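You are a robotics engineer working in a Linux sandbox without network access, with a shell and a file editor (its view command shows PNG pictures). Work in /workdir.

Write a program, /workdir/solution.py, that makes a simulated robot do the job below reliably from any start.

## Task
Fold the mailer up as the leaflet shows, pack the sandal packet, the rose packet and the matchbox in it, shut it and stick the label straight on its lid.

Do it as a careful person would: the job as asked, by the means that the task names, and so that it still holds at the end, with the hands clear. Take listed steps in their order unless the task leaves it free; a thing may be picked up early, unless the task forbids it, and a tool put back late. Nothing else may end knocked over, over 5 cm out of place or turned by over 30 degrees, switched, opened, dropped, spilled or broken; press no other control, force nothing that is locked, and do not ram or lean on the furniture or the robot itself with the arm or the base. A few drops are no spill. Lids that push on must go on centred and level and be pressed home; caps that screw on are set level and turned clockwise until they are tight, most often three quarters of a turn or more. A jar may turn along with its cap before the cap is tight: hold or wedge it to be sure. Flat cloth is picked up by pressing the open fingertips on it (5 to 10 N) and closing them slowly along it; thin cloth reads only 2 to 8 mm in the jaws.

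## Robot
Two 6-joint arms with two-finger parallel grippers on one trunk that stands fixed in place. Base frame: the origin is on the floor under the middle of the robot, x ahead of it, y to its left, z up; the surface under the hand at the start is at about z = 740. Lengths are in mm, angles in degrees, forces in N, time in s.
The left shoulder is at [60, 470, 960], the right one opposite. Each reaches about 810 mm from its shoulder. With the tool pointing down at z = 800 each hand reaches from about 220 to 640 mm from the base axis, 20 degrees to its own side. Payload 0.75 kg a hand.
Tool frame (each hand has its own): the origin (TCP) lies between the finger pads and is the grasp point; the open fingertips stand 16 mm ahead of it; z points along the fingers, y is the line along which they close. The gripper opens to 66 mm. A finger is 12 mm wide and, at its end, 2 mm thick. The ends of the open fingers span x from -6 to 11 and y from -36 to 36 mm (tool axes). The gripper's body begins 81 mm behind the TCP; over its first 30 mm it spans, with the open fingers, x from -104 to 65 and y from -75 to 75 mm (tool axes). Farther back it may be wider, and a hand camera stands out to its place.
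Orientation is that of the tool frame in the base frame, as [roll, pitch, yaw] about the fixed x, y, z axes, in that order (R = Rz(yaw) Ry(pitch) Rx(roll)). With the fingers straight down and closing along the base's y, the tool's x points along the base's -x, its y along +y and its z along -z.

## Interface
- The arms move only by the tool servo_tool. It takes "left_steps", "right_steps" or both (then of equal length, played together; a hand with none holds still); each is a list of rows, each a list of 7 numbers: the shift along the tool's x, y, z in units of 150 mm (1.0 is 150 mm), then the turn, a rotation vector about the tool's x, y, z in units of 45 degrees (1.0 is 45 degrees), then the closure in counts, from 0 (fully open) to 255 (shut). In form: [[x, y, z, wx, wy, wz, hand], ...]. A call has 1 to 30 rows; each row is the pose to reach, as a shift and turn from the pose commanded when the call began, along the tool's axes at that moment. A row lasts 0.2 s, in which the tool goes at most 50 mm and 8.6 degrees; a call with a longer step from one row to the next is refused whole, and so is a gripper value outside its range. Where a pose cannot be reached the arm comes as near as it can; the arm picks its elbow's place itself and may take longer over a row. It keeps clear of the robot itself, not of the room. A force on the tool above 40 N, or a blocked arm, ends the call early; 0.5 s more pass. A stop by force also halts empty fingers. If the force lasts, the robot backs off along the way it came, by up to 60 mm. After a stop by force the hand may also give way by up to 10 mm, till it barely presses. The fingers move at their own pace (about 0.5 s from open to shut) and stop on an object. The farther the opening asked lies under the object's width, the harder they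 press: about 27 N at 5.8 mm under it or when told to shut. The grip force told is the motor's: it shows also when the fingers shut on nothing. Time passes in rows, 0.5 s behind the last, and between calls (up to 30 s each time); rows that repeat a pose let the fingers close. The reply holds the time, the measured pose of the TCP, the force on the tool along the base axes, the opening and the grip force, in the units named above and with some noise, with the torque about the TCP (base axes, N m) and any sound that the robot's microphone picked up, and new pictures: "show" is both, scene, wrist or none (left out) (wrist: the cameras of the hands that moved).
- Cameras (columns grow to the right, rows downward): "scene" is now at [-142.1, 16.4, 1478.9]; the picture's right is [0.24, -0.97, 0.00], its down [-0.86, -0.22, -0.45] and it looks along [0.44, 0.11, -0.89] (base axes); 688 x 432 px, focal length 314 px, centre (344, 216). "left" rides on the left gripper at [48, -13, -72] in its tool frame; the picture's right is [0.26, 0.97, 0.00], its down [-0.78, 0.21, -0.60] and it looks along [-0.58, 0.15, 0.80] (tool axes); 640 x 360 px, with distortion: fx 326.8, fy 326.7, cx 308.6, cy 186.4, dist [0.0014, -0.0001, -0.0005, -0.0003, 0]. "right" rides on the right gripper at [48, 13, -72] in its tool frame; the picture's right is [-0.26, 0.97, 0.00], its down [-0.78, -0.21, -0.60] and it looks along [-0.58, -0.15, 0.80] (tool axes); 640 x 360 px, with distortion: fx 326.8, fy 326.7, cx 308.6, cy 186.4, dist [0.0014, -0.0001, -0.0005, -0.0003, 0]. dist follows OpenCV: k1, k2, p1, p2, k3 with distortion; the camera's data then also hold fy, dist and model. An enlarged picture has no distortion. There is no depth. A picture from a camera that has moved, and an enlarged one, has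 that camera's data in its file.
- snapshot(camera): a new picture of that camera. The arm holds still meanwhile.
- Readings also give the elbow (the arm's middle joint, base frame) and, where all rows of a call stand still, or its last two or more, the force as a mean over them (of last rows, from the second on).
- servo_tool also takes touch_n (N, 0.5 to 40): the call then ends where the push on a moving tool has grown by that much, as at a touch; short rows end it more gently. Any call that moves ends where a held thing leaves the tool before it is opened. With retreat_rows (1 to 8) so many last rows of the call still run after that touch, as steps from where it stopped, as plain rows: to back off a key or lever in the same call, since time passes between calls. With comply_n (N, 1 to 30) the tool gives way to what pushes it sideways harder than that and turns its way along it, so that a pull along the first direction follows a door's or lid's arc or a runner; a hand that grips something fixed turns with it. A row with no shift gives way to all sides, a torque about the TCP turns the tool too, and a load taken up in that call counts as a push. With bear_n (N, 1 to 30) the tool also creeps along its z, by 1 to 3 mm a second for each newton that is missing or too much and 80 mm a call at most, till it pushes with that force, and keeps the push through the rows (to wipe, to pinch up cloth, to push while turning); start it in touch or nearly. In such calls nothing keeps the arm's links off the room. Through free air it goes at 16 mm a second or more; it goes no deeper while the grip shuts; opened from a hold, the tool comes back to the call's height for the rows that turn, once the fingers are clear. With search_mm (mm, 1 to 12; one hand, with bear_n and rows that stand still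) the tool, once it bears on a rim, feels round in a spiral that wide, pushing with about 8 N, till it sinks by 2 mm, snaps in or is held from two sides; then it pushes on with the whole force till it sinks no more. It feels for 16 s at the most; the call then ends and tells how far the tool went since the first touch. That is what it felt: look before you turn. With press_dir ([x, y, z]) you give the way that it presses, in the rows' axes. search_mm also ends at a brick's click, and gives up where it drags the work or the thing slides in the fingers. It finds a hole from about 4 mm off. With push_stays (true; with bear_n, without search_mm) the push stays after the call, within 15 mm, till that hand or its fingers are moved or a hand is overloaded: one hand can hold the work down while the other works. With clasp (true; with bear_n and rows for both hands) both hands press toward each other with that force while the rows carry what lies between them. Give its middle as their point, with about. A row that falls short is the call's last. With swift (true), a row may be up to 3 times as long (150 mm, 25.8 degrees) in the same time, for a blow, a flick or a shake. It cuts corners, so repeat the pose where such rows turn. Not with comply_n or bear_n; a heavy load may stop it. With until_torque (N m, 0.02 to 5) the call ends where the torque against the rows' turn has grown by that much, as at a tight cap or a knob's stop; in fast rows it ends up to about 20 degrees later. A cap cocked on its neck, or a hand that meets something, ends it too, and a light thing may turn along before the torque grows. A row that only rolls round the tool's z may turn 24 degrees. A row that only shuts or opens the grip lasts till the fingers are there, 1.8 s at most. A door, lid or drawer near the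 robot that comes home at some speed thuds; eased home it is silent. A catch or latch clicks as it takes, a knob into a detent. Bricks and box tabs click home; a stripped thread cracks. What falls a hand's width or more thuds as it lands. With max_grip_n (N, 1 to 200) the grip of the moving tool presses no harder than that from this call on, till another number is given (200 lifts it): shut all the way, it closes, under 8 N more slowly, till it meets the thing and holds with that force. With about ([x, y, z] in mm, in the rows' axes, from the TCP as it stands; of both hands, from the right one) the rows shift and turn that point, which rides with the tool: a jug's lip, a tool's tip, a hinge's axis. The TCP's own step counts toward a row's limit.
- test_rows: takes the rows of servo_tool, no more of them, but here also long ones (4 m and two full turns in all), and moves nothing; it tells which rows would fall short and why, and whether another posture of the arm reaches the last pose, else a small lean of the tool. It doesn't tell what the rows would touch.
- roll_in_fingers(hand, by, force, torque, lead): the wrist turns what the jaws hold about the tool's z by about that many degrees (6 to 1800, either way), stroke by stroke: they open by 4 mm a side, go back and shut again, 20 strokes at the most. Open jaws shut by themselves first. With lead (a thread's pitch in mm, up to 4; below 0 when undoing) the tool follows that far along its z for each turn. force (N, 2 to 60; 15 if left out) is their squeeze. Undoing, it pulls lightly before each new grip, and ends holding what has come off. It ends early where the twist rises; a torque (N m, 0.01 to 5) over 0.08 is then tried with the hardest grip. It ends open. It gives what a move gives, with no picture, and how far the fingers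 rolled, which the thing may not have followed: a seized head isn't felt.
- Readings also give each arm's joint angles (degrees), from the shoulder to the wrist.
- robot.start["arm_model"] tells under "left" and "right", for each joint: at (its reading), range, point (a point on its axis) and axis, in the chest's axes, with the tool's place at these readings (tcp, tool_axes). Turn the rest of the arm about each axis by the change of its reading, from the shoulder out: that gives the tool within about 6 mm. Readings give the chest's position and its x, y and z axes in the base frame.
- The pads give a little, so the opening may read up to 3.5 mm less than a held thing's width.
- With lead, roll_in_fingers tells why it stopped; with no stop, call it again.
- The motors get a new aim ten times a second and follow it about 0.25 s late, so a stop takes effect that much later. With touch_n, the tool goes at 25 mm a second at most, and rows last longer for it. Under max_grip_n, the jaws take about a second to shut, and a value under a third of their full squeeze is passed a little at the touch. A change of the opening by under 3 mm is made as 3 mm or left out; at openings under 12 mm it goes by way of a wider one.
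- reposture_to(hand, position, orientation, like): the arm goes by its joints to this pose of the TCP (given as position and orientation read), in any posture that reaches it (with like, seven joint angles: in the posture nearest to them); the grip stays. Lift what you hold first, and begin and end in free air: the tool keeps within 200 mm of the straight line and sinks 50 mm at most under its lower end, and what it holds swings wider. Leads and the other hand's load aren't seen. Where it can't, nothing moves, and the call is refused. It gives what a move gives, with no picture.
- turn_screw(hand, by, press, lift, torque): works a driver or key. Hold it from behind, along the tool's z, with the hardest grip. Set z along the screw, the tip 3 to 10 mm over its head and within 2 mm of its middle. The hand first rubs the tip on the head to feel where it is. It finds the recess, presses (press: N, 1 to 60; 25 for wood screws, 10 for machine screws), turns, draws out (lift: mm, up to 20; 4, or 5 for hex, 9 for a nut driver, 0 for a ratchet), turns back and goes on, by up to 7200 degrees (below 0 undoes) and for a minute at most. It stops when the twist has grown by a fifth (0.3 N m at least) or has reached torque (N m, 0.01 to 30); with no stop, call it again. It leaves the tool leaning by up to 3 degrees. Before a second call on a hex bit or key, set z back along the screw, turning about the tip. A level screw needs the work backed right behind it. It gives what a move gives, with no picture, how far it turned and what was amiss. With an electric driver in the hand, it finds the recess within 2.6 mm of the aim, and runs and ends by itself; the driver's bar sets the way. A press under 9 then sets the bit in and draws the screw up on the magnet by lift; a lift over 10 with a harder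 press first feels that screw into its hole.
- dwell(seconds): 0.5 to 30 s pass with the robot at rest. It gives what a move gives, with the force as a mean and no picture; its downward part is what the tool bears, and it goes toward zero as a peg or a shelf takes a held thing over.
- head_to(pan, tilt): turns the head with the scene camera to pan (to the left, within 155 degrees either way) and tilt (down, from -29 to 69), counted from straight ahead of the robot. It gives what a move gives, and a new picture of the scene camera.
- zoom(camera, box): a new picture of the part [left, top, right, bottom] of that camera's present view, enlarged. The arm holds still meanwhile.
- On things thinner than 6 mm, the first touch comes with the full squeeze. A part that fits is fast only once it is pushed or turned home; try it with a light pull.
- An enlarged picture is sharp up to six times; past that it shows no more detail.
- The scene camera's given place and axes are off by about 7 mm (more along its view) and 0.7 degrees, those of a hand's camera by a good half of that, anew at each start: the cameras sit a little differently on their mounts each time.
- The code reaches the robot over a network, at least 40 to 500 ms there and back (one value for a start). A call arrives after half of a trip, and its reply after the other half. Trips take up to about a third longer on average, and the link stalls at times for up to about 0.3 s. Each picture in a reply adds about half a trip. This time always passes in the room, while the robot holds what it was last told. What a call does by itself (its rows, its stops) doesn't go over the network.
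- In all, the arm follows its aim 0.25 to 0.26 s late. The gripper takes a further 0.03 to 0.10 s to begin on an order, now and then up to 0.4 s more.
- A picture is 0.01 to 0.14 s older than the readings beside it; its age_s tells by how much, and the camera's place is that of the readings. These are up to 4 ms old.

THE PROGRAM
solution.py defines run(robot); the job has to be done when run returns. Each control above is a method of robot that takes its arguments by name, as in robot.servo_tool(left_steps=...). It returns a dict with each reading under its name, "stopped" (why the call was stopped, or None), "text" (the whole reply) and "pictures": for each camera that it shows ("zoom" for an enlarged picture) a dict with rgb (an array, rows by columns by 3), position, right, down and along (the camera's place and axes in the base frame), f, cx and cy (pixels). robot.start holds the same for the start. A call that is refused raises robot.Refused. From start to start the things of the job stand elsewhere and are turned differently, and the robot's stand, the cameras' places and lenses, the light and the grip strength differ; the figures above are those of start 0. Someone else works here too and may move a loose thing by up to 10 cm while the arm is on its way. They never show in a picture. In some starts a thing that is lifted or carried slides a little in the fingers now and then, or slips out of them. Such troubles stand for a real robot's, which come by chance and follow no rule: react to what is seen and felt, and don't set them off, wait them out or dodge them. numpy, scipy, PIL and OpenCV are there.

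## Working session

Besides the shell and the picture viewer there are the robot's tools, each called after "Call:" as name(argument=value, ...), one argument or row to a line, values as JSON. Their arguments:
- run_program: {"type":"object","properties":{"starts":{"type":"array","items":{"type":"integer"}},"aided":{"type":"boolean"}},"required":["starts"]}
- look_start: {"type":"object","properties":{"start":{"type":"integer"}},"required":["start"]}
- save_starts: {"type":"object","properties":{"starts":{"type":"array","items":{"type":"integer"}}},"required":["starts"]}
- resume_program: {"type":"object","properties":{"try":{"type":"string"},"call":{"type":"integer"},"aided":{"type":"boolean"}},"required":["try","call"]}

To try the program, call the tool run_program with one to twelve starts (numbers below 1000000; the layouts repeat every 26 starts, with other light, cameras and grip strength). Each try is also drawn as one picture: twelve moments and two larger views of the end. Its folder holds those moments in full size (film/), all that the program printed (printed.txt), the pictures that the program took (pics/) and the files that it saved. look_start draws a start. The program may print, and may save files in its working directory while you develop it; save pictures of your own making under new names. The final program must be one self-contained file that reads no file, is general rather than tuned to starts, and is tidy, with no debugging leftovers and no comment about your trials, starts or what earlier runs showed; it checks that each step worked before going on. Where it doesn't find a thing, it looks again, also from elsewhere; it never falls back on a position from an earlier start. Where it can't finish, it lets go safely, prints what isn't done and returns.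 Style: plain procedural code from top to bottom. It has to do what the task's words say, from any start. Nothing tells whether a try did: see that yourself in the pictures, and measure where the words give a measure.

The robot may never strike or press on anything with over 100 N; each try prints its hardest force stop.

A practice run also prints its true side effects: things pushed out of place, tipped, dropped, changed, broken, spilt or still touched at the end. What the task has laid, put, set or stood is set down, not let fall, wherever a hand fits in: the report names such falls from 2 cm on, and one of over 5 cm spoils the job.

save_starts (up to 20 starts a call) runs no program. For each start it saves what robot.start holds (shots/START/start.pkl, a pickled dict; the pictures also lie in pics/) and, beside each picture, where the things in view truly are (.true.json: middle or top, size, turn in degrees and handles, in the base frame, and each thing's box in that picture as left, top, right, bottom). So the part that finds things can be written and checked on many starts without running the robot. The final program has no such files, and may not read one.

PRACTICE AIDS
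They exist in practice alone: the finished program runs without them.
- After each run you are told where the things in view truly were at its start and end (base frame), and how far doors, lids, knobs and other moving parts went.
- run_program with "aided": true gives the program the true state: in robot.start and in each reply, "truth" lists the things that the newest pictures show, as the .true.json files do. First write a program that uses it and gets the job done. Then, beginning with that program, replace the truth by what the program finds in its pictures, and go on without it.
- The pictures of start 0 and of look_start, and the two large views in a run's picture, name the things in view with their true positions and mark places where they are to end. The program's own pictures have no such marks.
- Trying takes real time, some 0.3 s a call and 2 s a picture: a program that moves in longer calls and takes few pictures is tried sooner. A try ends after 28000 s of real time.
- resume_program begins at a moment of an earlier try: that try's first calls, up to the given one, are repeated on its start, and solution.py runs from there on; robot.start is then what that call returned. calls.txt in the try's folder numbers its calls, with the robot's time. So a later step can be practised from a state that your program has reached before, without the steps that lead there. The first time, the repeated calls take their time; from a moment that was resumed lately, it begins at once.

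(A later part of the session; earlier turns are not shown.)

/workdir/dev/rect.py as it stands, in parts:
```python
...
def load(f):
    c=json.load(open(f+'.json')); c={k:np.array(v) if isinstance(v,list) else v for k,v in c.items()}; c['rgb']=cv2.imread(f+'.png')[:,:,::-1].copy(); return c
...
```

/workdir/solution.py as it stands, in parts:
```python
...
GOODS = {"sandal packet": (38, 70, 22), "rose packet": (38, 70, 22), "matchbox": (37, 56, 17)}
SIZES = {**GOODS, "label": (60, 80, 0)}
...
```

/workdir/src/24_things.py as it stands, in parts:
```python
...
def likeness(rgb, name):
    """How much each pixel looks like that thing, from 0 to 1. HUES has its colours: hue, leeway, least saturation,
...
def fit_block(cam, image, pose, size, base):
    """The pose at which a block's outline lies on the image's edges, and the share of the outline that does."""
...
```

```bash
cd /workdir && cat src/25_hand.py src/26_room.py src/45_room.py
```

```text
# ---------------------------------------------------------------- hand poses

def counts(opening):
    return int(round(np.clip(255 * (1 - opening / 66), 0, 255)))


def opening_of(hand):
    return S["reply"][hand + "_opening"]


def leaning(towards, closing, mount):
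    """Tool axes from directions in the mailer's axes: where the wrist lies from the fingertips, the line along
    which the fingers close, and the side on which the bulky camera mount is to stand."""
    R = tool_axes(-way(*towards), way(*closing))
    return R if R[:, 0] @ way(*mount) < 0 else R @ rz(180)


def tip_at(point, R, side=0, opening=0.0):
    """TCP pose that puts a fingertip (that on the side of a direction, or the middle of both) at a point."""
    finger = np.sign(R[:, 1] @ side) if np.ndim(side) else 0
    return point - R @ (TIP + vec(0, finger * opening / 2, 0)), R


def tip_of(hand, side=0):
    p, R = pose_of(hand)
    return p - tip_at(np.zeros(3), R, side, opening_of(hand))[0]


def corner_drop(R):
    """How far a fingertip's lower corner lies under the middle of its end."""
    return 5 * abs(R[2, 0])


def move(hand, poses, step=20.0, opening=None, rest=0, **options):
    grip = None if opening is None else counts(opening)
    return play({hand: rows_through(hand, poses, step, grip, rest)}, **options)


def shifted(pose, by):
    return pose[0] + by, pose[1]


def wait(seconds):
    S["reply"] = S["robot"].dwell(seconds=seconds)


# ---------------------------------------------------------------- keeping clear of things

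def arm_balls(hand, q, opening):
    """Balls that together hold a hand and its forearm: their centres and radii. q are the true joints."""
    p, R = forward(hand, q)
    balls = [(-82, 0, -100, 28), (50, -13 * SIDE[hand], -78, 14)] + [(0, 0, z, 33) for z in (-130, -165, -200)]
    for s in (1, -1):
        balls += [(2 - 3 * t, s * (opening / 2 + 2 + 12 * t), 16 - 70 * t, 4 + 16 * t) for t in (0.05, 0.2, 0.4, 0.65, 1)]
        balls += [(x, s * y, -93, 19) for x in (-12, 12) for y in (14, 40, 64)] + [(0, s * y, -112, 23) for y in (20, 55)]
        balls += [(x, s * (opening / 2 + 12), -72, 14) for x in (-21, 21)]
    if hand == "right" and S["carrying"] in GOODS:
        balls += [(x, 0, 12, 24) for x in (-20, 20)]
    if hand == "left" and S["carrying"] == "label":
        balls += [(x, 0, z, 18) for x in (-20, 20) for z in (35, 75)]
    balls, fore = np.array(balls), (rz(q[0]) @ ry(q[1] + q[2] - 90))[:, 0]
    forearm = p - R[:, 2] * HAND - np.outer(np.arange(35, FOREARM, 35), fore)
    return np.vstack([p + balls[:, :3] @ R.T, forearm]), np.r_[balls[:, 3], np.full(len(forearm), 34)]


def balls_now(hand):
    return arm_balls(hand, S["aim"][hand] + S["offset"][hand], 66 * (1 - S["grip"][hand] / 255))


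def block_points(pose, size, shift=(0, 0, 0)):
    """Points all through a block that stands on the table."""
    axes = [np.linspace(-a / 2, a / 2, int(a / 9) + 2) for a in size]
    return place(pose, np.stack(np.meshgrid(*axes), -1).reshape(-1, 3) + (0, 0, size[2] / 2) + shift)


def mailer_points():
    return carried(panel_frames(S["box"], S["angles"]), FLAT_PANEL, FLAT)


def obstacles(without=None, mailer=True):
    goods = [block_points(pose, GOODS[name]) for name, pose in S["goods"].items() if name not in (without, S["carrying"])]
    return cKDTree(np.vstack([S["clutter"], *goods] + [mailer_points()] * mailer))


def room_for(hand, q, opening, things):
    """How far the hand, at these joints, keeps from the things, the robot's plate and the other arm."""
    centres, radii = arm_balls(hand, q + S["offset"][hand], opening)
    others, other_radii = balls_now(other(hand))
    plate = np.hypot(np.maximum(centres[:, 0] - 190, 0), np.maximum(centres[:, 2] - 830, 0))
    arm = (np.linalg.norm(centres[:, None] - others, axis=2) - other_radii).min(1)
    return (np.min([things.query(centres, distance_upper_bound=80)[0], plate, arm, centres[:, 2] - TABLE + 8], 0) - radii).min()


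def plan_swing(hand, goal, opening):
    """A path of the joints to a goal, bowed upward, inward or aside as little as it takes to keep clear."""
    start, things, t = S["aim"][hand], obstacles(), np.linspace(0, 1, 41)[:, None]
    ends = [(forward(hand, q)[0], room_for(hand, q, opening, things)) for q in (start, goal)]
    bows = [vec(aside * SIDE[hand], -up - inward / 2, inward, 0, up / 2, 0)
            for up in (0, 5, 10, 17, 26, 36) for inward in (0, 14, 30) for aside in (0, 8, 18, 32)]
    best = (-np.inf, None)
    for bow in sorted(bows, key=np.linalg.norm):
        path = start + (goal - start) * t * t * (3 - 2 * t) + np.sin(np.pi * t) * bow
        path = np.clip(path, np.minimum(JOINT_LOW + 3, np.minimum(start, goal)), np.maximum(JOINT_HIGH - 3, np.maximum(start, goal)))
        spare = np.inf
        for q in path[1:-1]:
            p = forward(hand, q)[0]
            wanted = min(22, *[room - 3 + 0.2 * np.linalg.norm(p - end) for end, room in ends])
            spare = min(spare, room_for(hand, q, opening, things) - wanted)
            if spare <= best[0]:
                break
        if spare > best[0]:
            best = (spare, path)
        if spare >= 0:
            break
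    if best[0] < 0: note("  tight swing", hand, best[0], [e[1] for e in ends])
    return best[1]


def swing(hand, pose, opening=None, rest=0, **options):
    """Take the hand through the air to a pose."""
    now, S["trim"][hand] = 66 * (1 - S["grip"][hand] / 255), np.zeros(6)
    path = plan_swing(hand, joints_for(hand, *pose), now if opening is None else max(now, opening))
    return play({hand: rows_along(hand, path, None if opening is None else counts(opening), rest)}, **options)


def is_parked(hand):
    return np.linalg.norm(aim_of(hand)[0] - parked(hand)[0]) < 20


def park(*hands):
    for hand in sorted(hands, key=lambda hand: -aim_of(hand)[0][2]):
        if not is_parked(hand):
            swing(hand, parked(hand))


def other(hand):
    return HANDS[hand == "left"]


# ---------------------------------------------------------------- looking

def scene_view(points, margin=12):
    return dict(zoom_on(points, margin), arms=[balls_now(hand) for hand in HANDS])


def whole_table():
    return scene_view([(x, y, TABLE) for x in (220, 700) for y in (-360, 400)], 0)


def hand_view(hand):
    """The newest picture of a hand's camera, with the camera's true pose."""
    p, R = pose_of(hand)
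    centres, radii = arm_balls(hand, read_joints(S["reply"], hand) + S["offset"][hand], opening_of(hand))
    fingers, mount = (centres - p) @ R[:, 2] > -40, S["mount"][hand]
    return dict(S["reply"]["pictures"][hand], p=p + R @ mount["p"], R=R @ mount["R"], arms=[(centres[fingers], radii[fingers])])


def best_fit(cam, guesses, spreads):
    """The fit of the mailer from the first guess at its creases' angles, unless a later one is clearly better."""
    best = fit_mailer(cam, S["box"], guesses[0], spreads)
    for angles in guesses[1:]:
        if best[2] < 0.85:
            fit = fit_mailer(cam, S["box"], angles, spreads)
            best = fit if fit[2] > best[2] + 0.02 else best
    return best


def glance(doubts, *others):
    """The mailer's pose and its creases' angles while the hands stay on it. doubts gives the likely angles of creases
    that have moved and by how much they may be off; others are further guesses."""
    likely = {**S["angles"], **{name: angle for name, (angle, _) in doubts.items()}}
    cam = scene_view(carried(panel_frames(S["box"], likely), FLAT_PANEL, FLAT), 18)
    pose, angles, share = best_fit(cam, [likely] + [{**likely, **guess} for guess in others], {name: spread for name, (_, spread) in doubts.items()})
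    note("  glance", share, pose - S["box"], *["%s=%.1f(%.1f)" % (name, angles[name], ang(name)) for name in doubts])
    return pose if share > 0.5 and np.linalg.norm(pose - S["box"]) < 10 else S["box"], angles


def look(doubts=None):
    """With the hands out of the way, find the mailer again, and the angles of those creases that are in doubt."""
    park(*HANDS)
    doubts = {**{name: (S["angles"][name], 1.5) for name in ("front", "back")}, **(doubts or {})}
    before, spreads = S["box"], {name: spread for name, (_, spread) in doubts.items()}
    guesses = [{**S["angles"], **{name: angle for name, (angle, _) in doubts.items()}}, S["angles"]]
    for attempt in range(3):
        if attempt:
            S["angles"] = guesses[attempt - 1]
            S["box"] = search_mailer(whole_table())[0]
        S["angles"] = guesses[0]
        pose, angles, share = best_fit(scene_view(mailer_points(), 18), guesses, spreads)
        if share > 0.55:
            S["box"], S["angles"] = vec(*pose[:2], wrap(pose[2] + 90) - 90), angles
            note("look", share, seen_against_truth(spreads))
            return
        note("  lost %.2f" % share, pose, angles_now())
        S["box"] = before
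    raise Failed("the mailer was lost from sight")


def find_on_table(name, near=None):
    """Measure a good or the label in a close view; look for it all over the table if it is not near that pose."""
    base = FEEDER_TOP if name == "label" else CARD / 2
    sides = [(130, 450), (-60, 300)] if name == "label" else [(-400, 40), (-140, 300), (-540, -160)]
    for side in [None] + sides + sides[:1]:
        if side:
            near = find_thing(scene_view([(x, y, TABLE + base) for x in (260, 700) for y in side], 0), name, base, least=0.45)
        if near is not None:
            pose = find_thing(scene_view(block_corners(near, SIZES[name], base)), name, base, near, 0.6)
            note(name, S["share"], thing_against_truth(name, pose))
            if pose is not None:
                return vec(*pose[:2], wrap(pose[2] + 90, 180) - 90)
    raise Failed(f"the {name} was not found")


def find_clutter():
    """Note where the things stand that are no part of the job: whatever is not the table's colour, and the feeder."""
    cam, pitch = scene_view([(x, y, TABLE) for x in (250, 720) for y in (-500, 320)], 0), 5
    plan = from_above(cam, (250, 720), (-500, 320), pitch, TABLE)
    hue, saturation, _ = cv2.cvtColor(plan.astype(np.float32), cv2.COLOR_RGB2HSV).transpose(2, 0, 1)
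    vivid = (abs(hue - 195) > 38) & (saturation > 0.33)
    v, u = np.nonzero(cv2.morphologyEx(((warmth(plan)[1] > -0.015) | vivid).astype(np.uint8), cv2.MORPH_OPEN, np.ones((3, 3))))
    spots = np.c_[250 + u * pitch, -500 + v * pitch, u * 0 + TABLE]
    feeder = np.vstack([block_points(S["label"], (120, 118, FEEDER_TOP), (0, 42, 0)),
                        block_points(S["label"], (60, 24, 1), (0, -28, FEEDER_TOP))])
    known = np.vstack([mailer_points(), feeder] + [block_points(pose, GOODS[name]) for name, pose in S["goods"].items()])
    spots = spots[cKDTree(project(cam, known)).query(project(cam, spots))[0] > 12 * cam["f"] / 900]
    S["clutter"] = np.vstack([spots + UP * z for z in (8, 28, 46)] + [feeder])


# ---------------------------------------------------------------- setting out the work

# Balls (x, y, z, radius) that the hands sweep on either side of the blank while they fold it.
HAND_ROOM = [(223, -81, 84, 14), (258, -38, 88, 22), (237, -32, 60, 20), (223, -29, 40, 14), (206, -25, 14, 9),
             (223, 40, 83, 14), (150, -80, 30, 18), (150, 82, 30, 18), (150, 30, 30, 18), (163, 184, 63, 22)]


def work_room(pose, things):
    """How far the things keep from the blank at that pose and from the hands that fold it."""
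    balls = np.array([(s * x, y, z, r) for s in (1, -1) for x, y, z, r in HAND_ROOM] + [(x, y, 0, 0) for x, y, _ in FLAT])
    return (things.query(place(pose, balls[:, :3]), distance_upper_bound=80)[0] - balls[:, 3]).min()


def choose_work_pose():
    """A pose for the mailer in which both arms reach all of it, clear of the clutter. Set aside, its lid has to point
    back towards the middle."""
    things, best = cKDTree(S["clutter"]), vec(352, -12, -90)
    poses = [vec(x, y, yaw) for x in (349, 352, 358) for y in range(-44, 37, 4) for yaw in (-93, -90, -87)
             if abs(yaw + 90 + y / 7.5) < 6 - (x - 352) / 5]
    return max(poses, key=lambda pose: min(15, work_room(pose, things)) - np.linalg.norm((pose - best) * (2, 1, 4)) / 20)


def poses_along(route):
    return np.vstack([np.linspace(a, b, 2 + int(np.linalg.norm((b - a) * (1, 1, 4)) / 12)) for a, b in zip(route, route[1:])])


def plan_route():
    """Poses through which the flat blank can slide to its work pose without touching the clutter or the robot."""
    start, goal = S["box"], S["work"]
    things = cKDTree(np.vstack([S["clutter"], [(170, y, TABLE) for y in range(-300, 300, 8)]]))
    turns = sorted((goal[:2] + (x, y) for x in range(-30, 46, 15) for y in range(-75, 46, 15)), key=lambda p: np.linalg.norm(p - goal[:2]))
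    routes = [[start, goal]] + [[start, vec(*p, start[2]), vec(*p, goal[2]), goal] for p in turns]

    def spare(route):
        gaps = np.array([things.query(place(pose, RIM_POINTS), distance_upper_bound=30)[0].min() for pose in poses_along(route)])
        steps = np.arange(len(gaps))
        return min(0, (gaps - np.minimum(14, np.minimum(gaps[0] + steps, gaps[-1] + steps[::-1]) - 4)).min())

    return routes[0] if spare(routes[0]) == 0 else max(routes, key=spare)


def gap(things, name, pose):
    return min(30, things.query(block_points(pose, GOODS[name]), distance_upper_bound=30)[0].min())


def free_of_work(name, pose, margin):
    """Whether a good at that pose is out of the way of the blank's route and of the hands that fold it."""
    return bool(S["locked"]) or (gap(S["swept"], name, pose) > margin
                                 and work_room(S["work"], cKDTree(block_points(pose, GOODS[name]))) > margin)


def free_spots(name):
    """Poses on the table where a good is out of the way and can be picked up again, the roomy ones first."""
    things, corner = obstacles(name), vec(440, -240) if S["locked"] else vec(600, -290)
    poses = [vec(x, y, yaw) for x in range(280, 626, 15) for y in range(-380, -90, 15) for yaw in (0, -30, -60, -90, 30)]
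    poses.sort(key=lambda pose: np.linalg.norm(pose[:2] - corner) + abs(pose[2] + 60) / 4)
    for margin, holds in ((20, PACKING_HOLDS), (13, PACKING_HOLDS), (12, PACKING_HOLDS if S["locked"] else ALL_HOLDS[:30])):
        for pose in poses:
            if (gap(things, name, pose) > margin and free_of_work(name, pose, margin)
                    and all(any(can_hold(name, pose + off, hold, things) for hold in holds) for off in ((4, 6, -3), (4, -6, 3)))):
                yield pose


def pressing_axes(hand, points):
    """Axes for a closed hand that presses at all these points, leaning towards its shoulder as its reach needs; or None."""
    inward = unit((shoulder(hand) - points[0]) * (1, 1, 0))
    for lean in np.r_[np.arange(0.45, 0.95, 0.05), 0.4, 0.3, 0.2]:
        R = tool_axes(-UP - inward * lean, np.cross(inward, UP) if lean > 0.42 else vec(0, 1, 0))
        if all(reachable(hand, *tip_at(p + UP * z, R)) for p in points for z in (0, 60)):
            return R
    return None


def slide(tracks, force):
    """Press with closed fingertips and take them along tracks of points, one track for each hand."""
    axes = {hand: pressing_axes(hand, track) for hand, track in tracks.items()}
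    if any(R is None for R in axes.values()):
        raise Failed("a thing lies out of reach")
    stops = {hand: [tip_at(p + UP * corner_drop(axes[hand]), axes[hand]) for p in track] for hand, track in tracks.items()}
    for hand in tracks:
        swing(hand, shifted(stops[hand][0], UP * 55), 0, max_grip_n=200)
    play({hand: rows_through(hand, [shifted(stops[hand][0], UP * 8)], rest=2) for hand in tracks})
    play({hand: rows_through(hand, [stops[hand][0], (*stops[hand][0], -UP * force)], 4, rest=1) for hand in tracks})
    play({hand: [(joints_for(hand, *b), SHUT, (unit(b[0] - a[0] + 1e-6) * 0.4 - UP) * force) for a, b in zip(path, path[1:])]
          for hand, path in stops.items()})
    play({hand: [(S["aim"][hand], SHUT, S["push"][hand])] * 2 + rows_through(hand, [path[-1], shifted(path[-1], UP * 8)], 4)
          for hand, path in stops.items()})
    play({hand: rows_through(hand, [shifted(path[-1], UP * 55)]) for hand, path in stops.items()})


def draw_out(name):
    """Slide a good that cannot be picked up where it lies to where it can. Tells whether there was a way."""
    pose, things, mailer = S["goods"][name], obstacles(name, mailer=False), cKDTree(mailer_points())
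    everything, top = obstacles(name), (0, 0, GOODS[name][2])
    for length, bearing in itertools.product((30, 50, 75, 100, 130), range(-240, -59, 15)):
        poses = np.linspace(pose, pose + vec(cos(bearing), sin(bearing), 0) * length, 3 + length // 8)
        track = [place(p, top) for p in poses]
        if (all(gap(tree, name, p) >= min(8, gap(tree, name, pose) - 2) for tree in (things, mailer) for p in poses)
                and all(any(can_hold(name, p, hold, everything) for hold in ALL_HOLDS[::3]) for p in poses[-2:])
                and pressing_axes("right", track) is not None):
            note("draw out", name, pose, poses[-1])
            slide({"right": track}, 4)
            S["goods"][name] = poses[-1]
            return True
    return False


def put_aside(name):
    """Move a good to a free spot, or at least to where it can be picked up. Tells whether there was a way."""
    things = obstacles(name)
    holds = list(itertools.islice(holds_for(name, S["goods"][name], ALL_HOLDS), 10))
    moves = ((spot + (0, 0, half), hold) for spot in free_spots(name) for hold in holds for half in (0, 180)
             if can_hold(name, spot + (0, 0, half), hold, things))
    spot, hold = next(moves, (None, None)) if holds else (None, None)
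    note("aside", name, S["goods"][name], hold, spot)
    if hold is None and not draw_out(name):
        return False
    if hold is not None and np.linalg.norm((spot - S["goods"][name])[:2]) < 20 and name not in goods_in_the_way() and not S["locked"]:
        return False
    if hold is not None and pick(name, hold):
        swing("right", good_grasp(spot, hold, 32))
        if still_holds(name):
            set_down(name, spot, hold, 0, 10)
    find_goods([name])
    return True


def goods_in_the_way():
    return [name for name, pose in S["goods"].items() if not free_of_work(name, pose, 8)]


def clear_the_way():
    """Move one good that is in the way; if none of them can be moved yet, one of the others."""
    names = sorted(S["goods"], key=lambda name: (name not in goods_in_the_way(), S["goods"][name][0] < 480, S["goods"][name][1]))
    if not any(put_aside(name) for name in names):
        raise Failed("the goods that lie in the way cannot be moved")


def slide_mailer(goal, middle, force):
    """Slide the mailer to a pose with both hands, which press on either side of a point. In a turn, it trails them a little."""
    start = S["box"]
    poses = np.linspace(start, goal + (0, 0, np.clip(goal[2] - start[2], -3.5, 3.5)),
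                        4 + int(np.linalg.norm((goal - start) * (1, 1, 1.5)) / 8))
    across = rz((start[2] + goal[2]) / 2).T @ vec(0, 70, 0)
    slide({hand: [place(pose, middle + across * SIDE[hand]) for pose in poses] for hand in HANDS}, force)
    S["box"] = goal
    look()
    note("slid", start, goal, S["box"] - goal)


def slide_blank(goal):
    half = (S["box"] + goal) / 2
    slide_mailer(goal, np.clip(rz(half[2]).T @ (vec(345, 0, 0) - half * (1, 1, 0)), (-60, -20, CARD), (60, 30, CARD)), 9)


def off_work_pose():
    return np.linalg.norm((S["box"] - S["work"]) * (1, 1, 3))


def set_out():
    """Clear the goods off the blank and out of its way, and slide it to where both hands can work on it."""
    S["work"] = choose_work_pose()
    for _ in range(5):
        route = plan_route()
        note("route", *route, work_room(S["work"], cKDTree(S["clutter"])))
        S["swept"] = cKDTree(np.vstack([place(pose, FLAT) for pose in poses_along(route)]))
        until(lambda: not goods_in_the_way(), clear_the_way, "the goods could not be cleared away", 8)
        if off_work_pose() < 12:
            return
        for a, b in zip(route, route[1:]):
            parts = 1 + int(abs(b[2] - a[2]) / 40)
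            for pose in np.linspace(a, b, parts + 1)[1:]:
                if np.linalg.norm((pose - S["box"]) * (1, 1, 3)) > 8:
                    slide_blank(pose)
        find_goods(GOODS)
    raise Failed("the blank could not be brought to the work pose")
```

```bash
cd /workdir && cat src/50_shut.py src/60_label.py src/70_job.py dev/harness.py dev/e31.py dev/mb2.py dev/mb.py
```

```text
# ---------------------------------------------------------------- the lid

HELD_LID = -7
LID_TOP = 49.0


def on_lid(x, along, lid=HELD_LID):
    """A point in the lid's plane, so far from its hinge, in the mailer's axes."""
    return folded("lid", {**S["angles"], "lid": lid}, (x, 99 + along, CARD / 2))


def hold_lid(hand):
    """Pinch the upright lid from above and press the tray to the table by it."""
    s = -SIDE[hand]
    R = leaning((0.65 * s, 0, 1), (0, 1, 0), (s, 0, 0))
    pose = tip_at(at(*on_lid(20 * s, 84, S["angles"]["lid"] - 2)), R)
    swing(hand, shifted(pose, -R[:, 2] * 90), 34, max_grip_n=200)
    move(hand, [pose], step=12, rest=2)
    move(hand, [pose], opening=0, rest=3)
    pose = tip_at(at(*on_lid(20 * s, 84)), turn(way(1, 0, 0) * HELD_LID) @ R)
    move(hand, [pose, (*pose, way(*unit(on_lid(0, 0) - on_lid(0, 50))) * 10)], step=4, rest=1)


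def withdraw(hand, opening, distance):
    release(hand, opening, -aim_of(hand)[1][:, 2] * distance)


def crease_wing(hand):
    """Sweep a wing of the held lid in with the closed fingertips, far past square."""
    s, name = -SIDE[hand], hand + " wing"
    last = 152 if S["angles"][name] < 60 else 152 + 1.6 * (90 - S["angles"][name])

    def pose(wing, off=0.0, up=0.0):
        spot = folded(name, {**S["angles"], "lid": HELD_LID, name: wing}, (s * 106, 171, -4 - off))
        R = leaning((s * 0.5, -0.4 * np.clip((wing - 60) / 80, 0, 1), 1), (0, 1, 0), (-s, 0, 0))
        return tip_at(at(*spot) + UP * up, R)

    hold_lid(other(hand))
    swing(hand, shifted(pose(0, 22), way(s * 50, 0, 30)), 0, max_grip_n=200)
    move(hand, [pose(0, 22), pose(0, 5)], step=10)
    move(hand, [(*pose(w), way(-s * sin(w), -cos(w), 0) * 1.4) for w in np.linspace(0, min(last, 166), 11)], step=6, rest=1)
    peek(hand)
    wait(8)
    move(hand, [pose(w) for w in (130, 110, 90)] + [pose(75, 10), pose(75, 60, 30)], step=12)
    before, S["angles"][name] = S["angles"][name], 90
    park(hand)
    withdraw(other(hand), 30, 90)
    park(other(hand))
    S["angles"][name] = before
    look({name: (90, 15), "lid": (S["angles"]["lid"], 4)})


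def turn_tuck():
    """Take the tuck flap by its faces and turn it forward about its crease, leaning on the lid meanwhile."""
    def pose(tuck, lid):
        a, b = folded("tuck", {**S["angles"], "lid": lid, "tuck": tuck}, [(30, 212, CARD / 2), (30, 222, CARD / 2)])
        return tip_at(at(*a), leaning(b - a + (2, 0, 0), np.cross(b - a, (1, 0, 0)), (-1, 0, 0)))

    first, lid = S["angles"]["tuck"], S["angles"]["lid"]
    start = pose(first, lid)
    swing("right", shifted(start, -start[1][:, 2] * 50), 36, max_grip_n=200)
    move("right", [start], step=10, rest=2)
    move("right", [start], opening=0, rest=3)
    move("right", [(*start, -UP * 7)], step=4)
    move("right", [(*pose(tuck, max(HELD_LID, lid - 2 - (tuck - first) / 4)), way(0, -0.1, -1) * 7)
                   for tuck in np.linspace(first, 100, 11)[1:]], step=8, rest=1)
    S["angles"].update(lid=HELD_LID, tuck=100)
    peek("right")


def corner_row(lid, tuck, lean, sideways, reach, push, wider=0.0):
    """A row in which the left fingertips pinch lid and tuck flap from outside, the front one so far from their crease."""
    creases = {**S["angles"], "lid": lid, "tuck": tuck}
    front = folded("tuck", creases, (-15, 198 + reach, 0))
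    normal, closing, back = vec(0, cos(lid), sin(lid)), vec(0, cos(lean), sin(lean)), vec(0, -sin(lean), cos(lean))
    opening = (folded("lid", creases, (-15, 150, 0)) - front) @ normal / (closing @ normal)
    R = leaning(back - vec(tan(sideways), 0, 0), closing, (1, 0, 0))
    tips = at(*(front + closing * (opening - wider) / 2 + back * 5 * abs(sin(sideways))))
    return joints_for("left", *tip_at(tips, R)), counts(opening + wider), way(0, *push)


def take_corner():
    """Take the tuck flap over with the left hand: one finger behind the lid, the other rolling the flap down."""
    def row(tuck, push=0.0):
        return corner_row(HELD_LID, tuck, -15, 37, 33, (0, -push))

    start = forward("left", row(100)[0] + S["offset"]["left"])
    swing("left", shifted(start, way(-40, 0, 65)), 44, max_grip_n=200)
    move("left", [shifted(start, UP * 14), shifted(start, UP * 3)], step=8)
    play({"left": [row(100)] * 2 + [row(103, 1)] * 2})
    peek("left")
    withdraw("right", 14, 55)
    play({"left": [row(tuck, 1.5) for tuck in np.linspace(106, 125, 7)]})
    peek("left")
    S["angles"]["tuck"] = 125
    move("right", [shifted(aim_of("right"), way(130, 0, 70))], step=30)
    park("right")


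def lower_lid():
    """Lower the lid with its tuck flap pinched in, till the flap is well inside the front wall. Then let the flap go
    and press the lid home with the other finger."""
    def row(lid):
        lean, sideways, reach = (np.interp(lid, (HELD_LID, 25, 78), ends) for ends in ((-15, 10, 40), (37, 15, -5), (33, 32, 25)))
        return corner_row(lid, 125, lean, sideways, reach, vec(sin(lid), -cos(lid)) * 1.5 - vec(cos(lid), sin(lid)) * 0.6)

    def pose(lid, lean, opening):
        R = leaning((0.1, -tan(lean), 1), (0, cos(lean), sin(lean)), (1, 0, 0))
        return tip_at(at(*folded("lid", {**S["angles"], "lid": lid}, (-15, 198 - 24, 0))), R, way(0, 1, 0), opening)

    play({"left": [row(lid) for lid in np.linspace(HELD_LID, 78, 30)]})
    peek("left")
    play({"left": [(joints_for("left", *pose(78, lean, o)), counts(o), -UP * 2)
                   for lean, o in ((35, 26), (30, 26), (25, 30), (19, 35), (13, 42), (8, 52), (6, 52))]})
    peek("left")
    move("left", [(*pose(lid, lean, 52), -UP * 2) for lid, lean in np.linspace((80, 2), (88, -8), 4)], step=5, rest=1)
    peek("left")
    if pose_of("left")[0][2] < aim_of("left")[0][2] + 8:
        move("left", [(*pose(91, -8, 52), -UP * 7)], step=2, rest=2)
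        peek("left")
        wait(8)
    let_go("left")


def lid_is_shut():
    """Whether the mailer's top is one even face: a lid that stands ajar shows its crease or a gap right across it."""
    top = place(S["box"], [[(x, y, LID_TOP) for x in range(-70, 71, 2)] for y in range(-43, 44)])
    cam = scene_view(top.reshape(-1, 3), 18)
    light = np.log(sample(warmth(cam["rgb"])[2], project(cam, top)) + 30)
    step = abs(np.median(light[3:] - light[:-3], 1)).max()
    note("  lid step", round(float(step), 3), angles_now())
    return step < 0.1


def shut_lid():
    turn_tuck()
    take_corner()
    lower_lid()
    S["angles"].update(lid=50, tuck=75)
    park("left")
    S["angles"].update(lid=91, tuck=88)
    look()


# ---------------------------------------------------------------- the label

LABEL_SPOT = (20, 1.5, 0)


def slide_shut_box():
    """Slide the shut mailer away from the robot, to make room for the hand that brings the label."""
    slide_mailer(vec(418, np.clip(S["box"][1], -15, 15), -90), vec(0, 0, LID_TOP), 7)


def label_grasp(pose, hold, height, back=0.0):
    """TCP pose that holds the label's free end by its faces. hold is (half turns, pitch, turn about the upright)."""
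    flip, pitch, yaw = hold
    R = rz(pose[2] + yaw) @ tool_axes(vec(0, cos(pitch), -sin(pitch)), UP) @ rz(180 * flip)
    return tip_at(place(pose, (0, -30 - back, height)), R)


def label_spot():
    return vec(*at(*LABEL_SPOT)[:2], S["box"][2])


def choose_label_hold():
    """The flattest and straightest hold with which the left hand gets at the label and can lay it on the lid."""
    def fits(pose, hold, places):
        poses = [label_grasp(pose, hold, *where) for where in places]
        return all(reachable("left", *p) and room_for("left", joints_for("left", *p), 20, nothing) > 3 for p in poses)

    nothing = cKDTree([(0, 0, 0)])
    holds = itertools.product((1, 0), range(35, 66, 5), range(-30, 31, 5))
    for flip, pitch, yaw in sorted(holds, key=lambda hold: hold[1] + 1.5 * abs(hold[2])):
        if (fits(S["label"], (flip, pitch, yaw), ((FEEDER_TOP, 0), (FEEDER_TOP, 22), (FEEDER_TOP + 40, 30), (160, 10)))
                and fits(label_spot(), (flip, 35, yaw), ((LID_TOP + 6, 0), (LID_TOP + 6, 28), (LID_TOP + 86, -17)))):
            return flip, pitch, yaw
    raise Failed("the label lies out of reach")


def take_label(hold):
    """Pinch the end of the label that juts out of the feeder and peel it off. Tells whether it still lay there."""
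    pose = S["label"]
    swing("left", label_grasp(pose, hold, FEEDER_TOP + 40, 30), 30, rest=2, max_grip_n=200, show="wrist")
    seen = find_thing(hand_view("left"), "label", FEEDER_TOP, pose, 0.4)
    note("  hover label", hold, S["share"], None if seen is None else seen - pose)
    if seen is None or np.linalg.norm((seen - pose)[:2]) > 10:
        return False
    move("left", [label_grasp(pose, hold, FEEDER_TOP, 22), label_grasp(pose, hold, FEEDER_TOP)], step=8, rest=2)
    move("left", [label_grasp(pose, hold, FEEDER_TOP)], opening=0, rest=4)
    peek("left")
    move("left", [label_grasp(pose, hold, height, back) for height, back in ((85, 2), (100, 2), (120, 5), (160, 10))], step=4, rest=2)
    S["carrying"] = "label"
    return True


def lay_label(hold):
    """Set the label's far end on the lid and lower the rest; pin it with the other hand while the fingers slide off it."""
    def pose(slope, lift=0.0):
        return label_grasp(label_spot(), hold, LID_TOP + 70 * sin(slope) + lift, 70 * (cos(slope) - 1))

    swing("left", pose(41, 40))
    move("left", [pose(41, 8)], step=8, rest=2)
    label_shot()
    S["carrying"] = None
    move("left", [pose(slope) for slope in (41, 20, 5)], step=3, rest=2)
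    peek("left")
    presser = leaning((0.75, 0.15, 1), (0, 1, 0), (1, 0, 0))
    press("right", LABEL_SPOT[0], 14, presser, 24, 9, LID_TOP)
    R = pose(5)[1]
    ajar = shifted(pose(5), R[:, 1] * np.sign(R[2, 1]) * 4)
    move("left", [ajar], opening=10, rest=3)
    move("left", [shifted(ajar, way(0, -28, 0))], step=3, rest=1)
    move("left", [shifted(ajar, way(0, -28, 60))])
    park("left")
    let_go("right")


def rub_label():
    """Press the label on all over."""
    R = leaning((0.5, 0, 1), (0, 1, 0), (1, 0, 0))
    spots = [tip_at(at(LABEL_SPOT[0] + x, LABEL_SPOT[1] + y, LID_TOP + corner_drop(R)), R) for x in (0, -20, 20) for y in (-16, 16)]
    swing("right", shifted(spots[0], UP * 40), 32)
    for spot in spots:
        move("right", [shifted(spot, UP * 8), spot, (*spot, -UP * 8), (*spot, -UP * 8), spot, shifted(spot, UP * 8)], step=6)
    let_go("right")


def stick_label():
    park(*HANDS)
    S["label"] = find_on_table("label", S["label"])
    flip, pitch, yaw = choose_label_hold()
    if take_label((flip, pitch, yaw)):
        lay_label((flip, 35, yaw))
        rub_label()
        look()
        cam = scene_view(block_corners(label_spot(), (100, 120, 0), LID_TOP))
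        S["stuck"] = find_thing(cam, "label", LID_TOP, label_spot())
        note("stuck", S["share"], None if S["stuck"] is None else rz(-S["box"][2]) @ (S["stuck"] - label_spot()), truth().get("label"))


# ---------------------------------------------------------------- the job

def until(done, step, trouble, tries=3):
    """Repeat a step till what is seen and heard bears it out."""
    for _ in range(tries):
        if not done():
            step()
    if not done():
        raise Failed(trouble)


def angle(name):
    return S["angles"][name]


def survey_table():
    calibrate()
    look()
    S["label"] = find_on_table("label")
    find_goods(GOODS)
    find_clutter()
    checkpoint("seen")


def start_front_wall():
    set_out()
    checkpoint("set")
    pry_front_wall()


def fold_walls():
    until(lambda: angle("front") > 13, start_front_wall, "the front wall could not be lifted", 8)
    checkpoint("pried")
    until(lambda: angle("front") > 62 and angle("back") > 50, crease_walls, "the front and back walls do not stand")
    checkpoint("walls")
    for hand in HANDS:
        until(lambda: not open_ears(hand), lambda: fold_ears(hand), f"the {hand} ears are not folded in")
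        checkpoint("ears")


def stand_side(hand):
    pry_side(hand)
    if side_fold(hand) > 6.5:
        raise_side(hand)


def raise_sides():
    for hand in HANDS:
        until(lambda: angle(hand + " outer") > 35, lambda: stand_side(hand), f"the {hand} side does not stand", 8)
        checkpoint("side up")


def lock_sides():
    for hand in HANDS[::-1]:
        until(lambda: hand in S["locked"], lambda: lock_side(hand), f"the {hand} side is not locked", 2 if S["locked"] else 4)
        checkpoint("locked")
    for hand in HANDS[::-1]:
        if S["clicks"] < 2:
            click_side(hand)
            look()


def pack_goods():
    until(lambda: np.linalg.norm((S["box"] - TRAY) * (1, 1, 2)) < 14, shift_tray, "the tray could not be drawn into reach")
    for name in GOODS:
        until(lambda: name in S["packed"], lambda: pack(name), f"the {name} is not packed", 6)
    checkpoint("packed")


def shut_mailer():
    for hand in HANDS:
        until(lambda: angle(hand + " wing") > 84, lambda: crease_wing(hand), f"the lid's {hand} wing is not folded")
    checkpoint("wings")
    shut_lid()
    if not lid_is_shut():
        raise Failed("the lid does not stay shut")
    checkpoint("shut")


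def label_mailer():
    until(lambda: S["box"][0] > 403, slide_shut_box, "the shut mailer could not be slid")
    checkpoint("slid")
    until(lambda: S["stuck"] is not None, stick_label, "the label is not on the lid")
    checkpoint("labelled")


def let_go_of_all():
    """Set down what is still held, open both hands and take them away."""
    if S["carrying"] in GOODS:
        p, R = aim_of("right")
        move("right", [(vec(*p[:2], TABLE + 26), R)], step=5, touch_n=6)
    S["carrying"] = None
    for hand in HANDS:
        if not is_parked(hand):
            withdraw(hand, opening_of(hand) + 14, 50)
    park(*HANDS)


def run(robot):
    begin(robot)
    steps = [(survey_table, "finding the things"), (fold_walls, "folding up the front and back walls and their ears"),
             (raise_sides, "raising the sides"), (lock_sides, "locking the sides"), (pack_goods, "packing the goods"),
             (shut_mailer, "shutting the lid"), (label_mailer, "sticking on the label")]
    for k, (step, _) in enumerate(steps):
        try:
            step()
        except (Failed, robot.Refused) as trouble:
            print(f"Stopped, as {trouble}. Not done: {', '.join(what for _, what in steps[k:])}.")
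            let_go_of_all()
            return
    print("The mailer is folded, packed, shut and labelled.")


# ================= dev harness
import pickle, os, copy, time, traceback
np.set_printoptions(precision=1, suppress=True, linewidth=200)
LOG = []
def note(*a):
    with open('notes.txt', 'a') as f:
        print('[%d]' % S.get('calls', 0), *[round(float(x), 2) if isinstance(x, (float, np.floating)) else x for x in a], file=f)
SHORT = {'front wall':'F','back wall':'B','left front ear':'eLF','right front ear':'eRF','left back ear':'eLB','right back ear':'eRB','left outer wall':'oL','right outer wall':'oR','left wall top':'tL','right wall top':'tR','left inner wall':'iL','right inner wall':'iR','lid':'lid','tuck flap':'tuck','left lid wing':'wL','right lid wing':'wR'}
def truth(r=None):
    r = r or S.get('last') or S['reply']
    return {t['name']: t for t in r.get('truth', [])}
def angles(r=None):
    T = truth(r); m = T.get('mailer')
    return (('%s y%d t%d ' % ([int(x) for x in m['centre']], m['yaw'], m['tilt'])) if m else '') + ' '.join('%s=%d' % (v, round(T['mailer ' + k]['now'])) for k, v in SHORT.items() if 'mailer ' + k in T)
class Spy:
    def __init__(s, robot): s.r = robot; s.start = robot.start; s.Refused = robot.Refused
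    def __getattr__(s, name):
        f = getattr(s.r, name)
        def g(**k):
            try: r = f(**k)
            finally: S['calls'] = S.get('calls', 0) + 1
            S['last'] = r
            LOG.append(dict(n=S['calls'], name=name, args=k, stage=S.get('stage'), reply={a: b for a, b in r.items() if a != 'pictures'}, command=copy.deepcopy(S.get('command')), aim=copy.deepcopy(S.get('aim')), **{a: copy.deepcopy(S.get(a)) for a in ('push','grip','heading','box')}))
            if name == 'servo_tool':
                why = r['stopped'] or next((v for a, v in r.items() if 'out of reach' in a), None)
                if why and 'touch' not in why[:90]: note('  !!', why[:200])
                for a in r:
                    if 'sound' in a or 'heard' in a: note('  sound', a, r[a])
            return r
        return g
def checkpoint(name):
    S['stage'] = name
    note('== checkpoint', name, angles())
    pickle.dump({k: v for k, v in S.items() if k not in ('robot', 'last')}, open('ck_%d.pkl' % S['calls'], 'wb'))
def state(hand, pt=None):
    p, R = pose_of(hand); a, _ = aim_of(hand)
    tip = p + R @ (TIP if pt is None else pt); b = S['box']
    return '%s tip %s lag %s F %s o%.1f' % (hand[0], rz(b[2]).T @ (tip - place(b, (0, 0, 0))), rz(b[2]).T @ (a - p), rz(b[2]).T @ vec(*S['reply'][hand + '_wrist_force']), S['reply'][hand + '_opening'])
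def shot(tag='', wide=1.0):
    c = zoom_on(place(S['box'], [(x * wide, y * wide, z) for x in (-150, 150) for y in (-100, 130) for z in (0, 110)]))
    note('shot', tag, angles())
    return c
def run(robot):
    spy = Spy(robot)
    try:
        if RESUME:
            S.update(pickle.load(open(RESUME, 'rb'))); S['robot'] = spy; S['reply'] = robot.start if 'left_position' in robot.start else S['reply']
        else:
            begin(spy); S['calls'] = 0
        experiment()
    except Failed as e:
        note('FAILED', e); print('FAILED', e)
    except Exception:
        note(traceback.format_exc()); print(traceback.format_exc()[-600:])
    finally:
        pickle.dump(dict(log=LOG, S={k: v for k, v in S.items() if k not in ('robot', 'last')}), open('log.pkl', 'wb'))
def experiment():
    S.setdefault('stuck',None)
    stages=[survey_table, fold_walls, raise_sides, lock_sides, pack_goods, shut_mailer, label_mailer]
    try:
        for k in range(S.get('next',0),len(stages)):
            S['next']=k; stages[k](); S['next']=k+1; checkpoint('after '+stages[k].__name__)
        print('DONE')
    finally:
        close('end',zs=(0,180))
exec(open('/workdir/dev/load.py').read())
D=pickle.load(open('/tmp/goods.pkl','rb')); R={}
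for run,n,name,c,p,t in D:
    im=likeness(c['rgb'],name); w,l,h=SIZES[name]
    q,s=fit_block(c,im,p,(w,l,h),0.75); q2,s2=fit_block(c,im,p,(h,l,w),0.75)
    e=q-p; e[2]=wrap(e[2],180)
    R.setdefault(name,[]).append((s,s2,*e))
    if t['tilt']>20 or s<0.8 or s2>s-0.15: print(run,n,name,'tilt',t['tilt'],'%.2f %.2f'%(s,s2),e.round(1))
for name,r in R.items(): r=np.array(r); print(name,len(r),'mean',r.mean(0),'sd',r.std(0),'min',r.min(0)[0])
exec(open('/workdir/dev/load.py').read())
import re
# collect zoom pictures in which goods were measured
out=[]
for d in sorted(glob.glob('/workdir/runs/07[34]_start*')):
    run=d.split('/')[-1]
    N={}
    for l in open(d+'/notes.txt'):
        m=re.match(r'\[(\d+)\] (matchbox|sandal packet|rose packet) \[[\d.]+\]',l)
        if m: N[int(m[1])]=m[2]
    seen=set()
    for e,c,T in zooms(run):
        n=N.get(e['n'])
        if n and n in T:
            key=(n,tuple(T[n]['centre']))
            if key in seen: continue
            seen.add(key)
            out.append((run,e['n'],n,c,vec(*T[n]['centre'][:2],T[n]['yaw'])+vec(*S.get('bias',np.zeros(3))[:2],0),T[n]))
pickle.dump(out,open('/tmp/goods.pkl','wb')); print(len(out))
```

```bash
cd /workdir && cat dev/load.py && cat > dev/mb4.py <<'E'
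exec(open('/workdir/dev/load.py').read())
D=pickle.load(open('/tmp/goods.pkl','rb'))
print(len(D))
for name in GOODS:
    items=[(c,likeness(c['rgb'],name),p,t) for run,n,nm,c,p,t in D if nm==name and t['tilt']<10][:25]
    w,l,h=SIZES[name]
    print(name,items[0][3]['size'])
    for dw,dl,dh in [(0,0,0),(-1,-1,-1),(-1,-1,0),(-1.5,-1.5,-1.5),(-2,-2,-1),(-2,-2,-2),(-1,-2,-2),(-1,-3,-2),(-2,-3,-2),(-2,-3,-3)]:
        s=[fit_block(c,im,p,(w+dw,l+dl,h+dh),0.75)[1] for c,im,p,t in items]
        print('  ',dw,dl,dh,'%.2f %.2f'%(np.mean(s),np.min(s)))
E
python3 dev/mb4.py
```

```text
import glob,pickle,sys
for f in sorted(glob.glob('/workdir/src/*.py')): exec(open(f).read())
np.set_printoptions(precision=2,suppress=True,linewidth=200)
def note(*a): print(*a)
def loadlog(run):
    d=pickle.load(open(f'/workdir/runs/{run}/log.pkl','rb')); S.update(d['S']); return d['log']
def loadpic(run,name):
    import json
    f=f'/workdir/runs/{run}/pics/{name}'; c=json.load(open(f+'.json')); c['rgb']=cv2.imread(f+'.png')[:,:,::-1].copy(); return camera_of(c)
def jac(h,q):
    p,R=forward(h,q); J=np.zeros((6,6))
    for j in range(6):
        d=np.zeros(6); d[j]=.01; p2,R2=forward(h,q+d); J[:3,j]=(p2-p)/1000/np.radians(.01); J[3:,j]=turn_of(R2@R.T)/.01
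    return J
exec(open('/workdir/dev/common.py').read())
def zooms(run):
    "yield (log entry, camera with corrected pose, truth dict)"
    log=loadlog(run); E=[e for e in log if e['name']=='zoom']; F=sorted(glob.glob(f'/workdir/runs/{run}/pics/*_zoom.png'),key=lambda f:int(f.split('/')[-1].split('_')[0]))[-len(E):]
    for e,f in zip(E,F):
        c=dict(loadpic(run,f.split('/')[-1][:-4]),p=S['scene']['p'],R=S['scene']['R']); yield e,c,{t['name']:t for t in e['reply'].get('truth',[])}
def true_angles(T): return {n:T['mailer '+l]['now'] for n,l in LONG.items() if 'mailer '+l in T}
def truth(r=None): return {t['name']: t for t in (r or S.get('last') or S['reply']).get('truth', [])}
125
sandal packet [38.0, 70.0, 22.0]
   0 0 0 0.96 0.75
   -1 -1 -1 0.98 0.77
   -1 -1 0 0.99 0.80
   -1.5 -1.5 -1.5 0.95 0.66
   -2 -2 -1 0.92 0.46
   -2 -2 -2 0.77 0.46
   -1 -2 -2 0.90 0.57
   -1 -3 -2 0.78 0.56
   -2 -3 -2 0.67 0.46
   -2 -3 -3 0.60 0.44
rose packet [38.0, 70.0, 22.0]
   0 0 0 1.00 0.96
   -1 -1 -1 0.99 0.85
   -1 -1 0 1.00 0.98
   -1.5 -1.5 -1.5 0.94 0.66
   -2 -2 -1 0.88 0.70
   -2 -2 -2 0.69 0.50
   -1 -2 -2 0.86 0.64
   -1 -3 -2 0.78 0.60
   -2 -3 -2 0.60 0.50
   -2 -3 -3 0.55 0.42
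matchbox [37.0, 56.0, 17.0]
   0 0 0 0.90 0.63
   -1 -1 -1 0.99 0.86
   -1 -1 0 0.99 0.91
   -1.5 -1.5 -1.5 0.96 0.72
   -2 -2 -1 0.91 0.63
   -2 -2 -2 0.85 0.53
   -1 -2 -2 0.90 0.63
   -1 -3 -2 0.78 0.63
   -2 -3 -2 0.73 0.53
   -2 -3 -3 0.58 0.44
```

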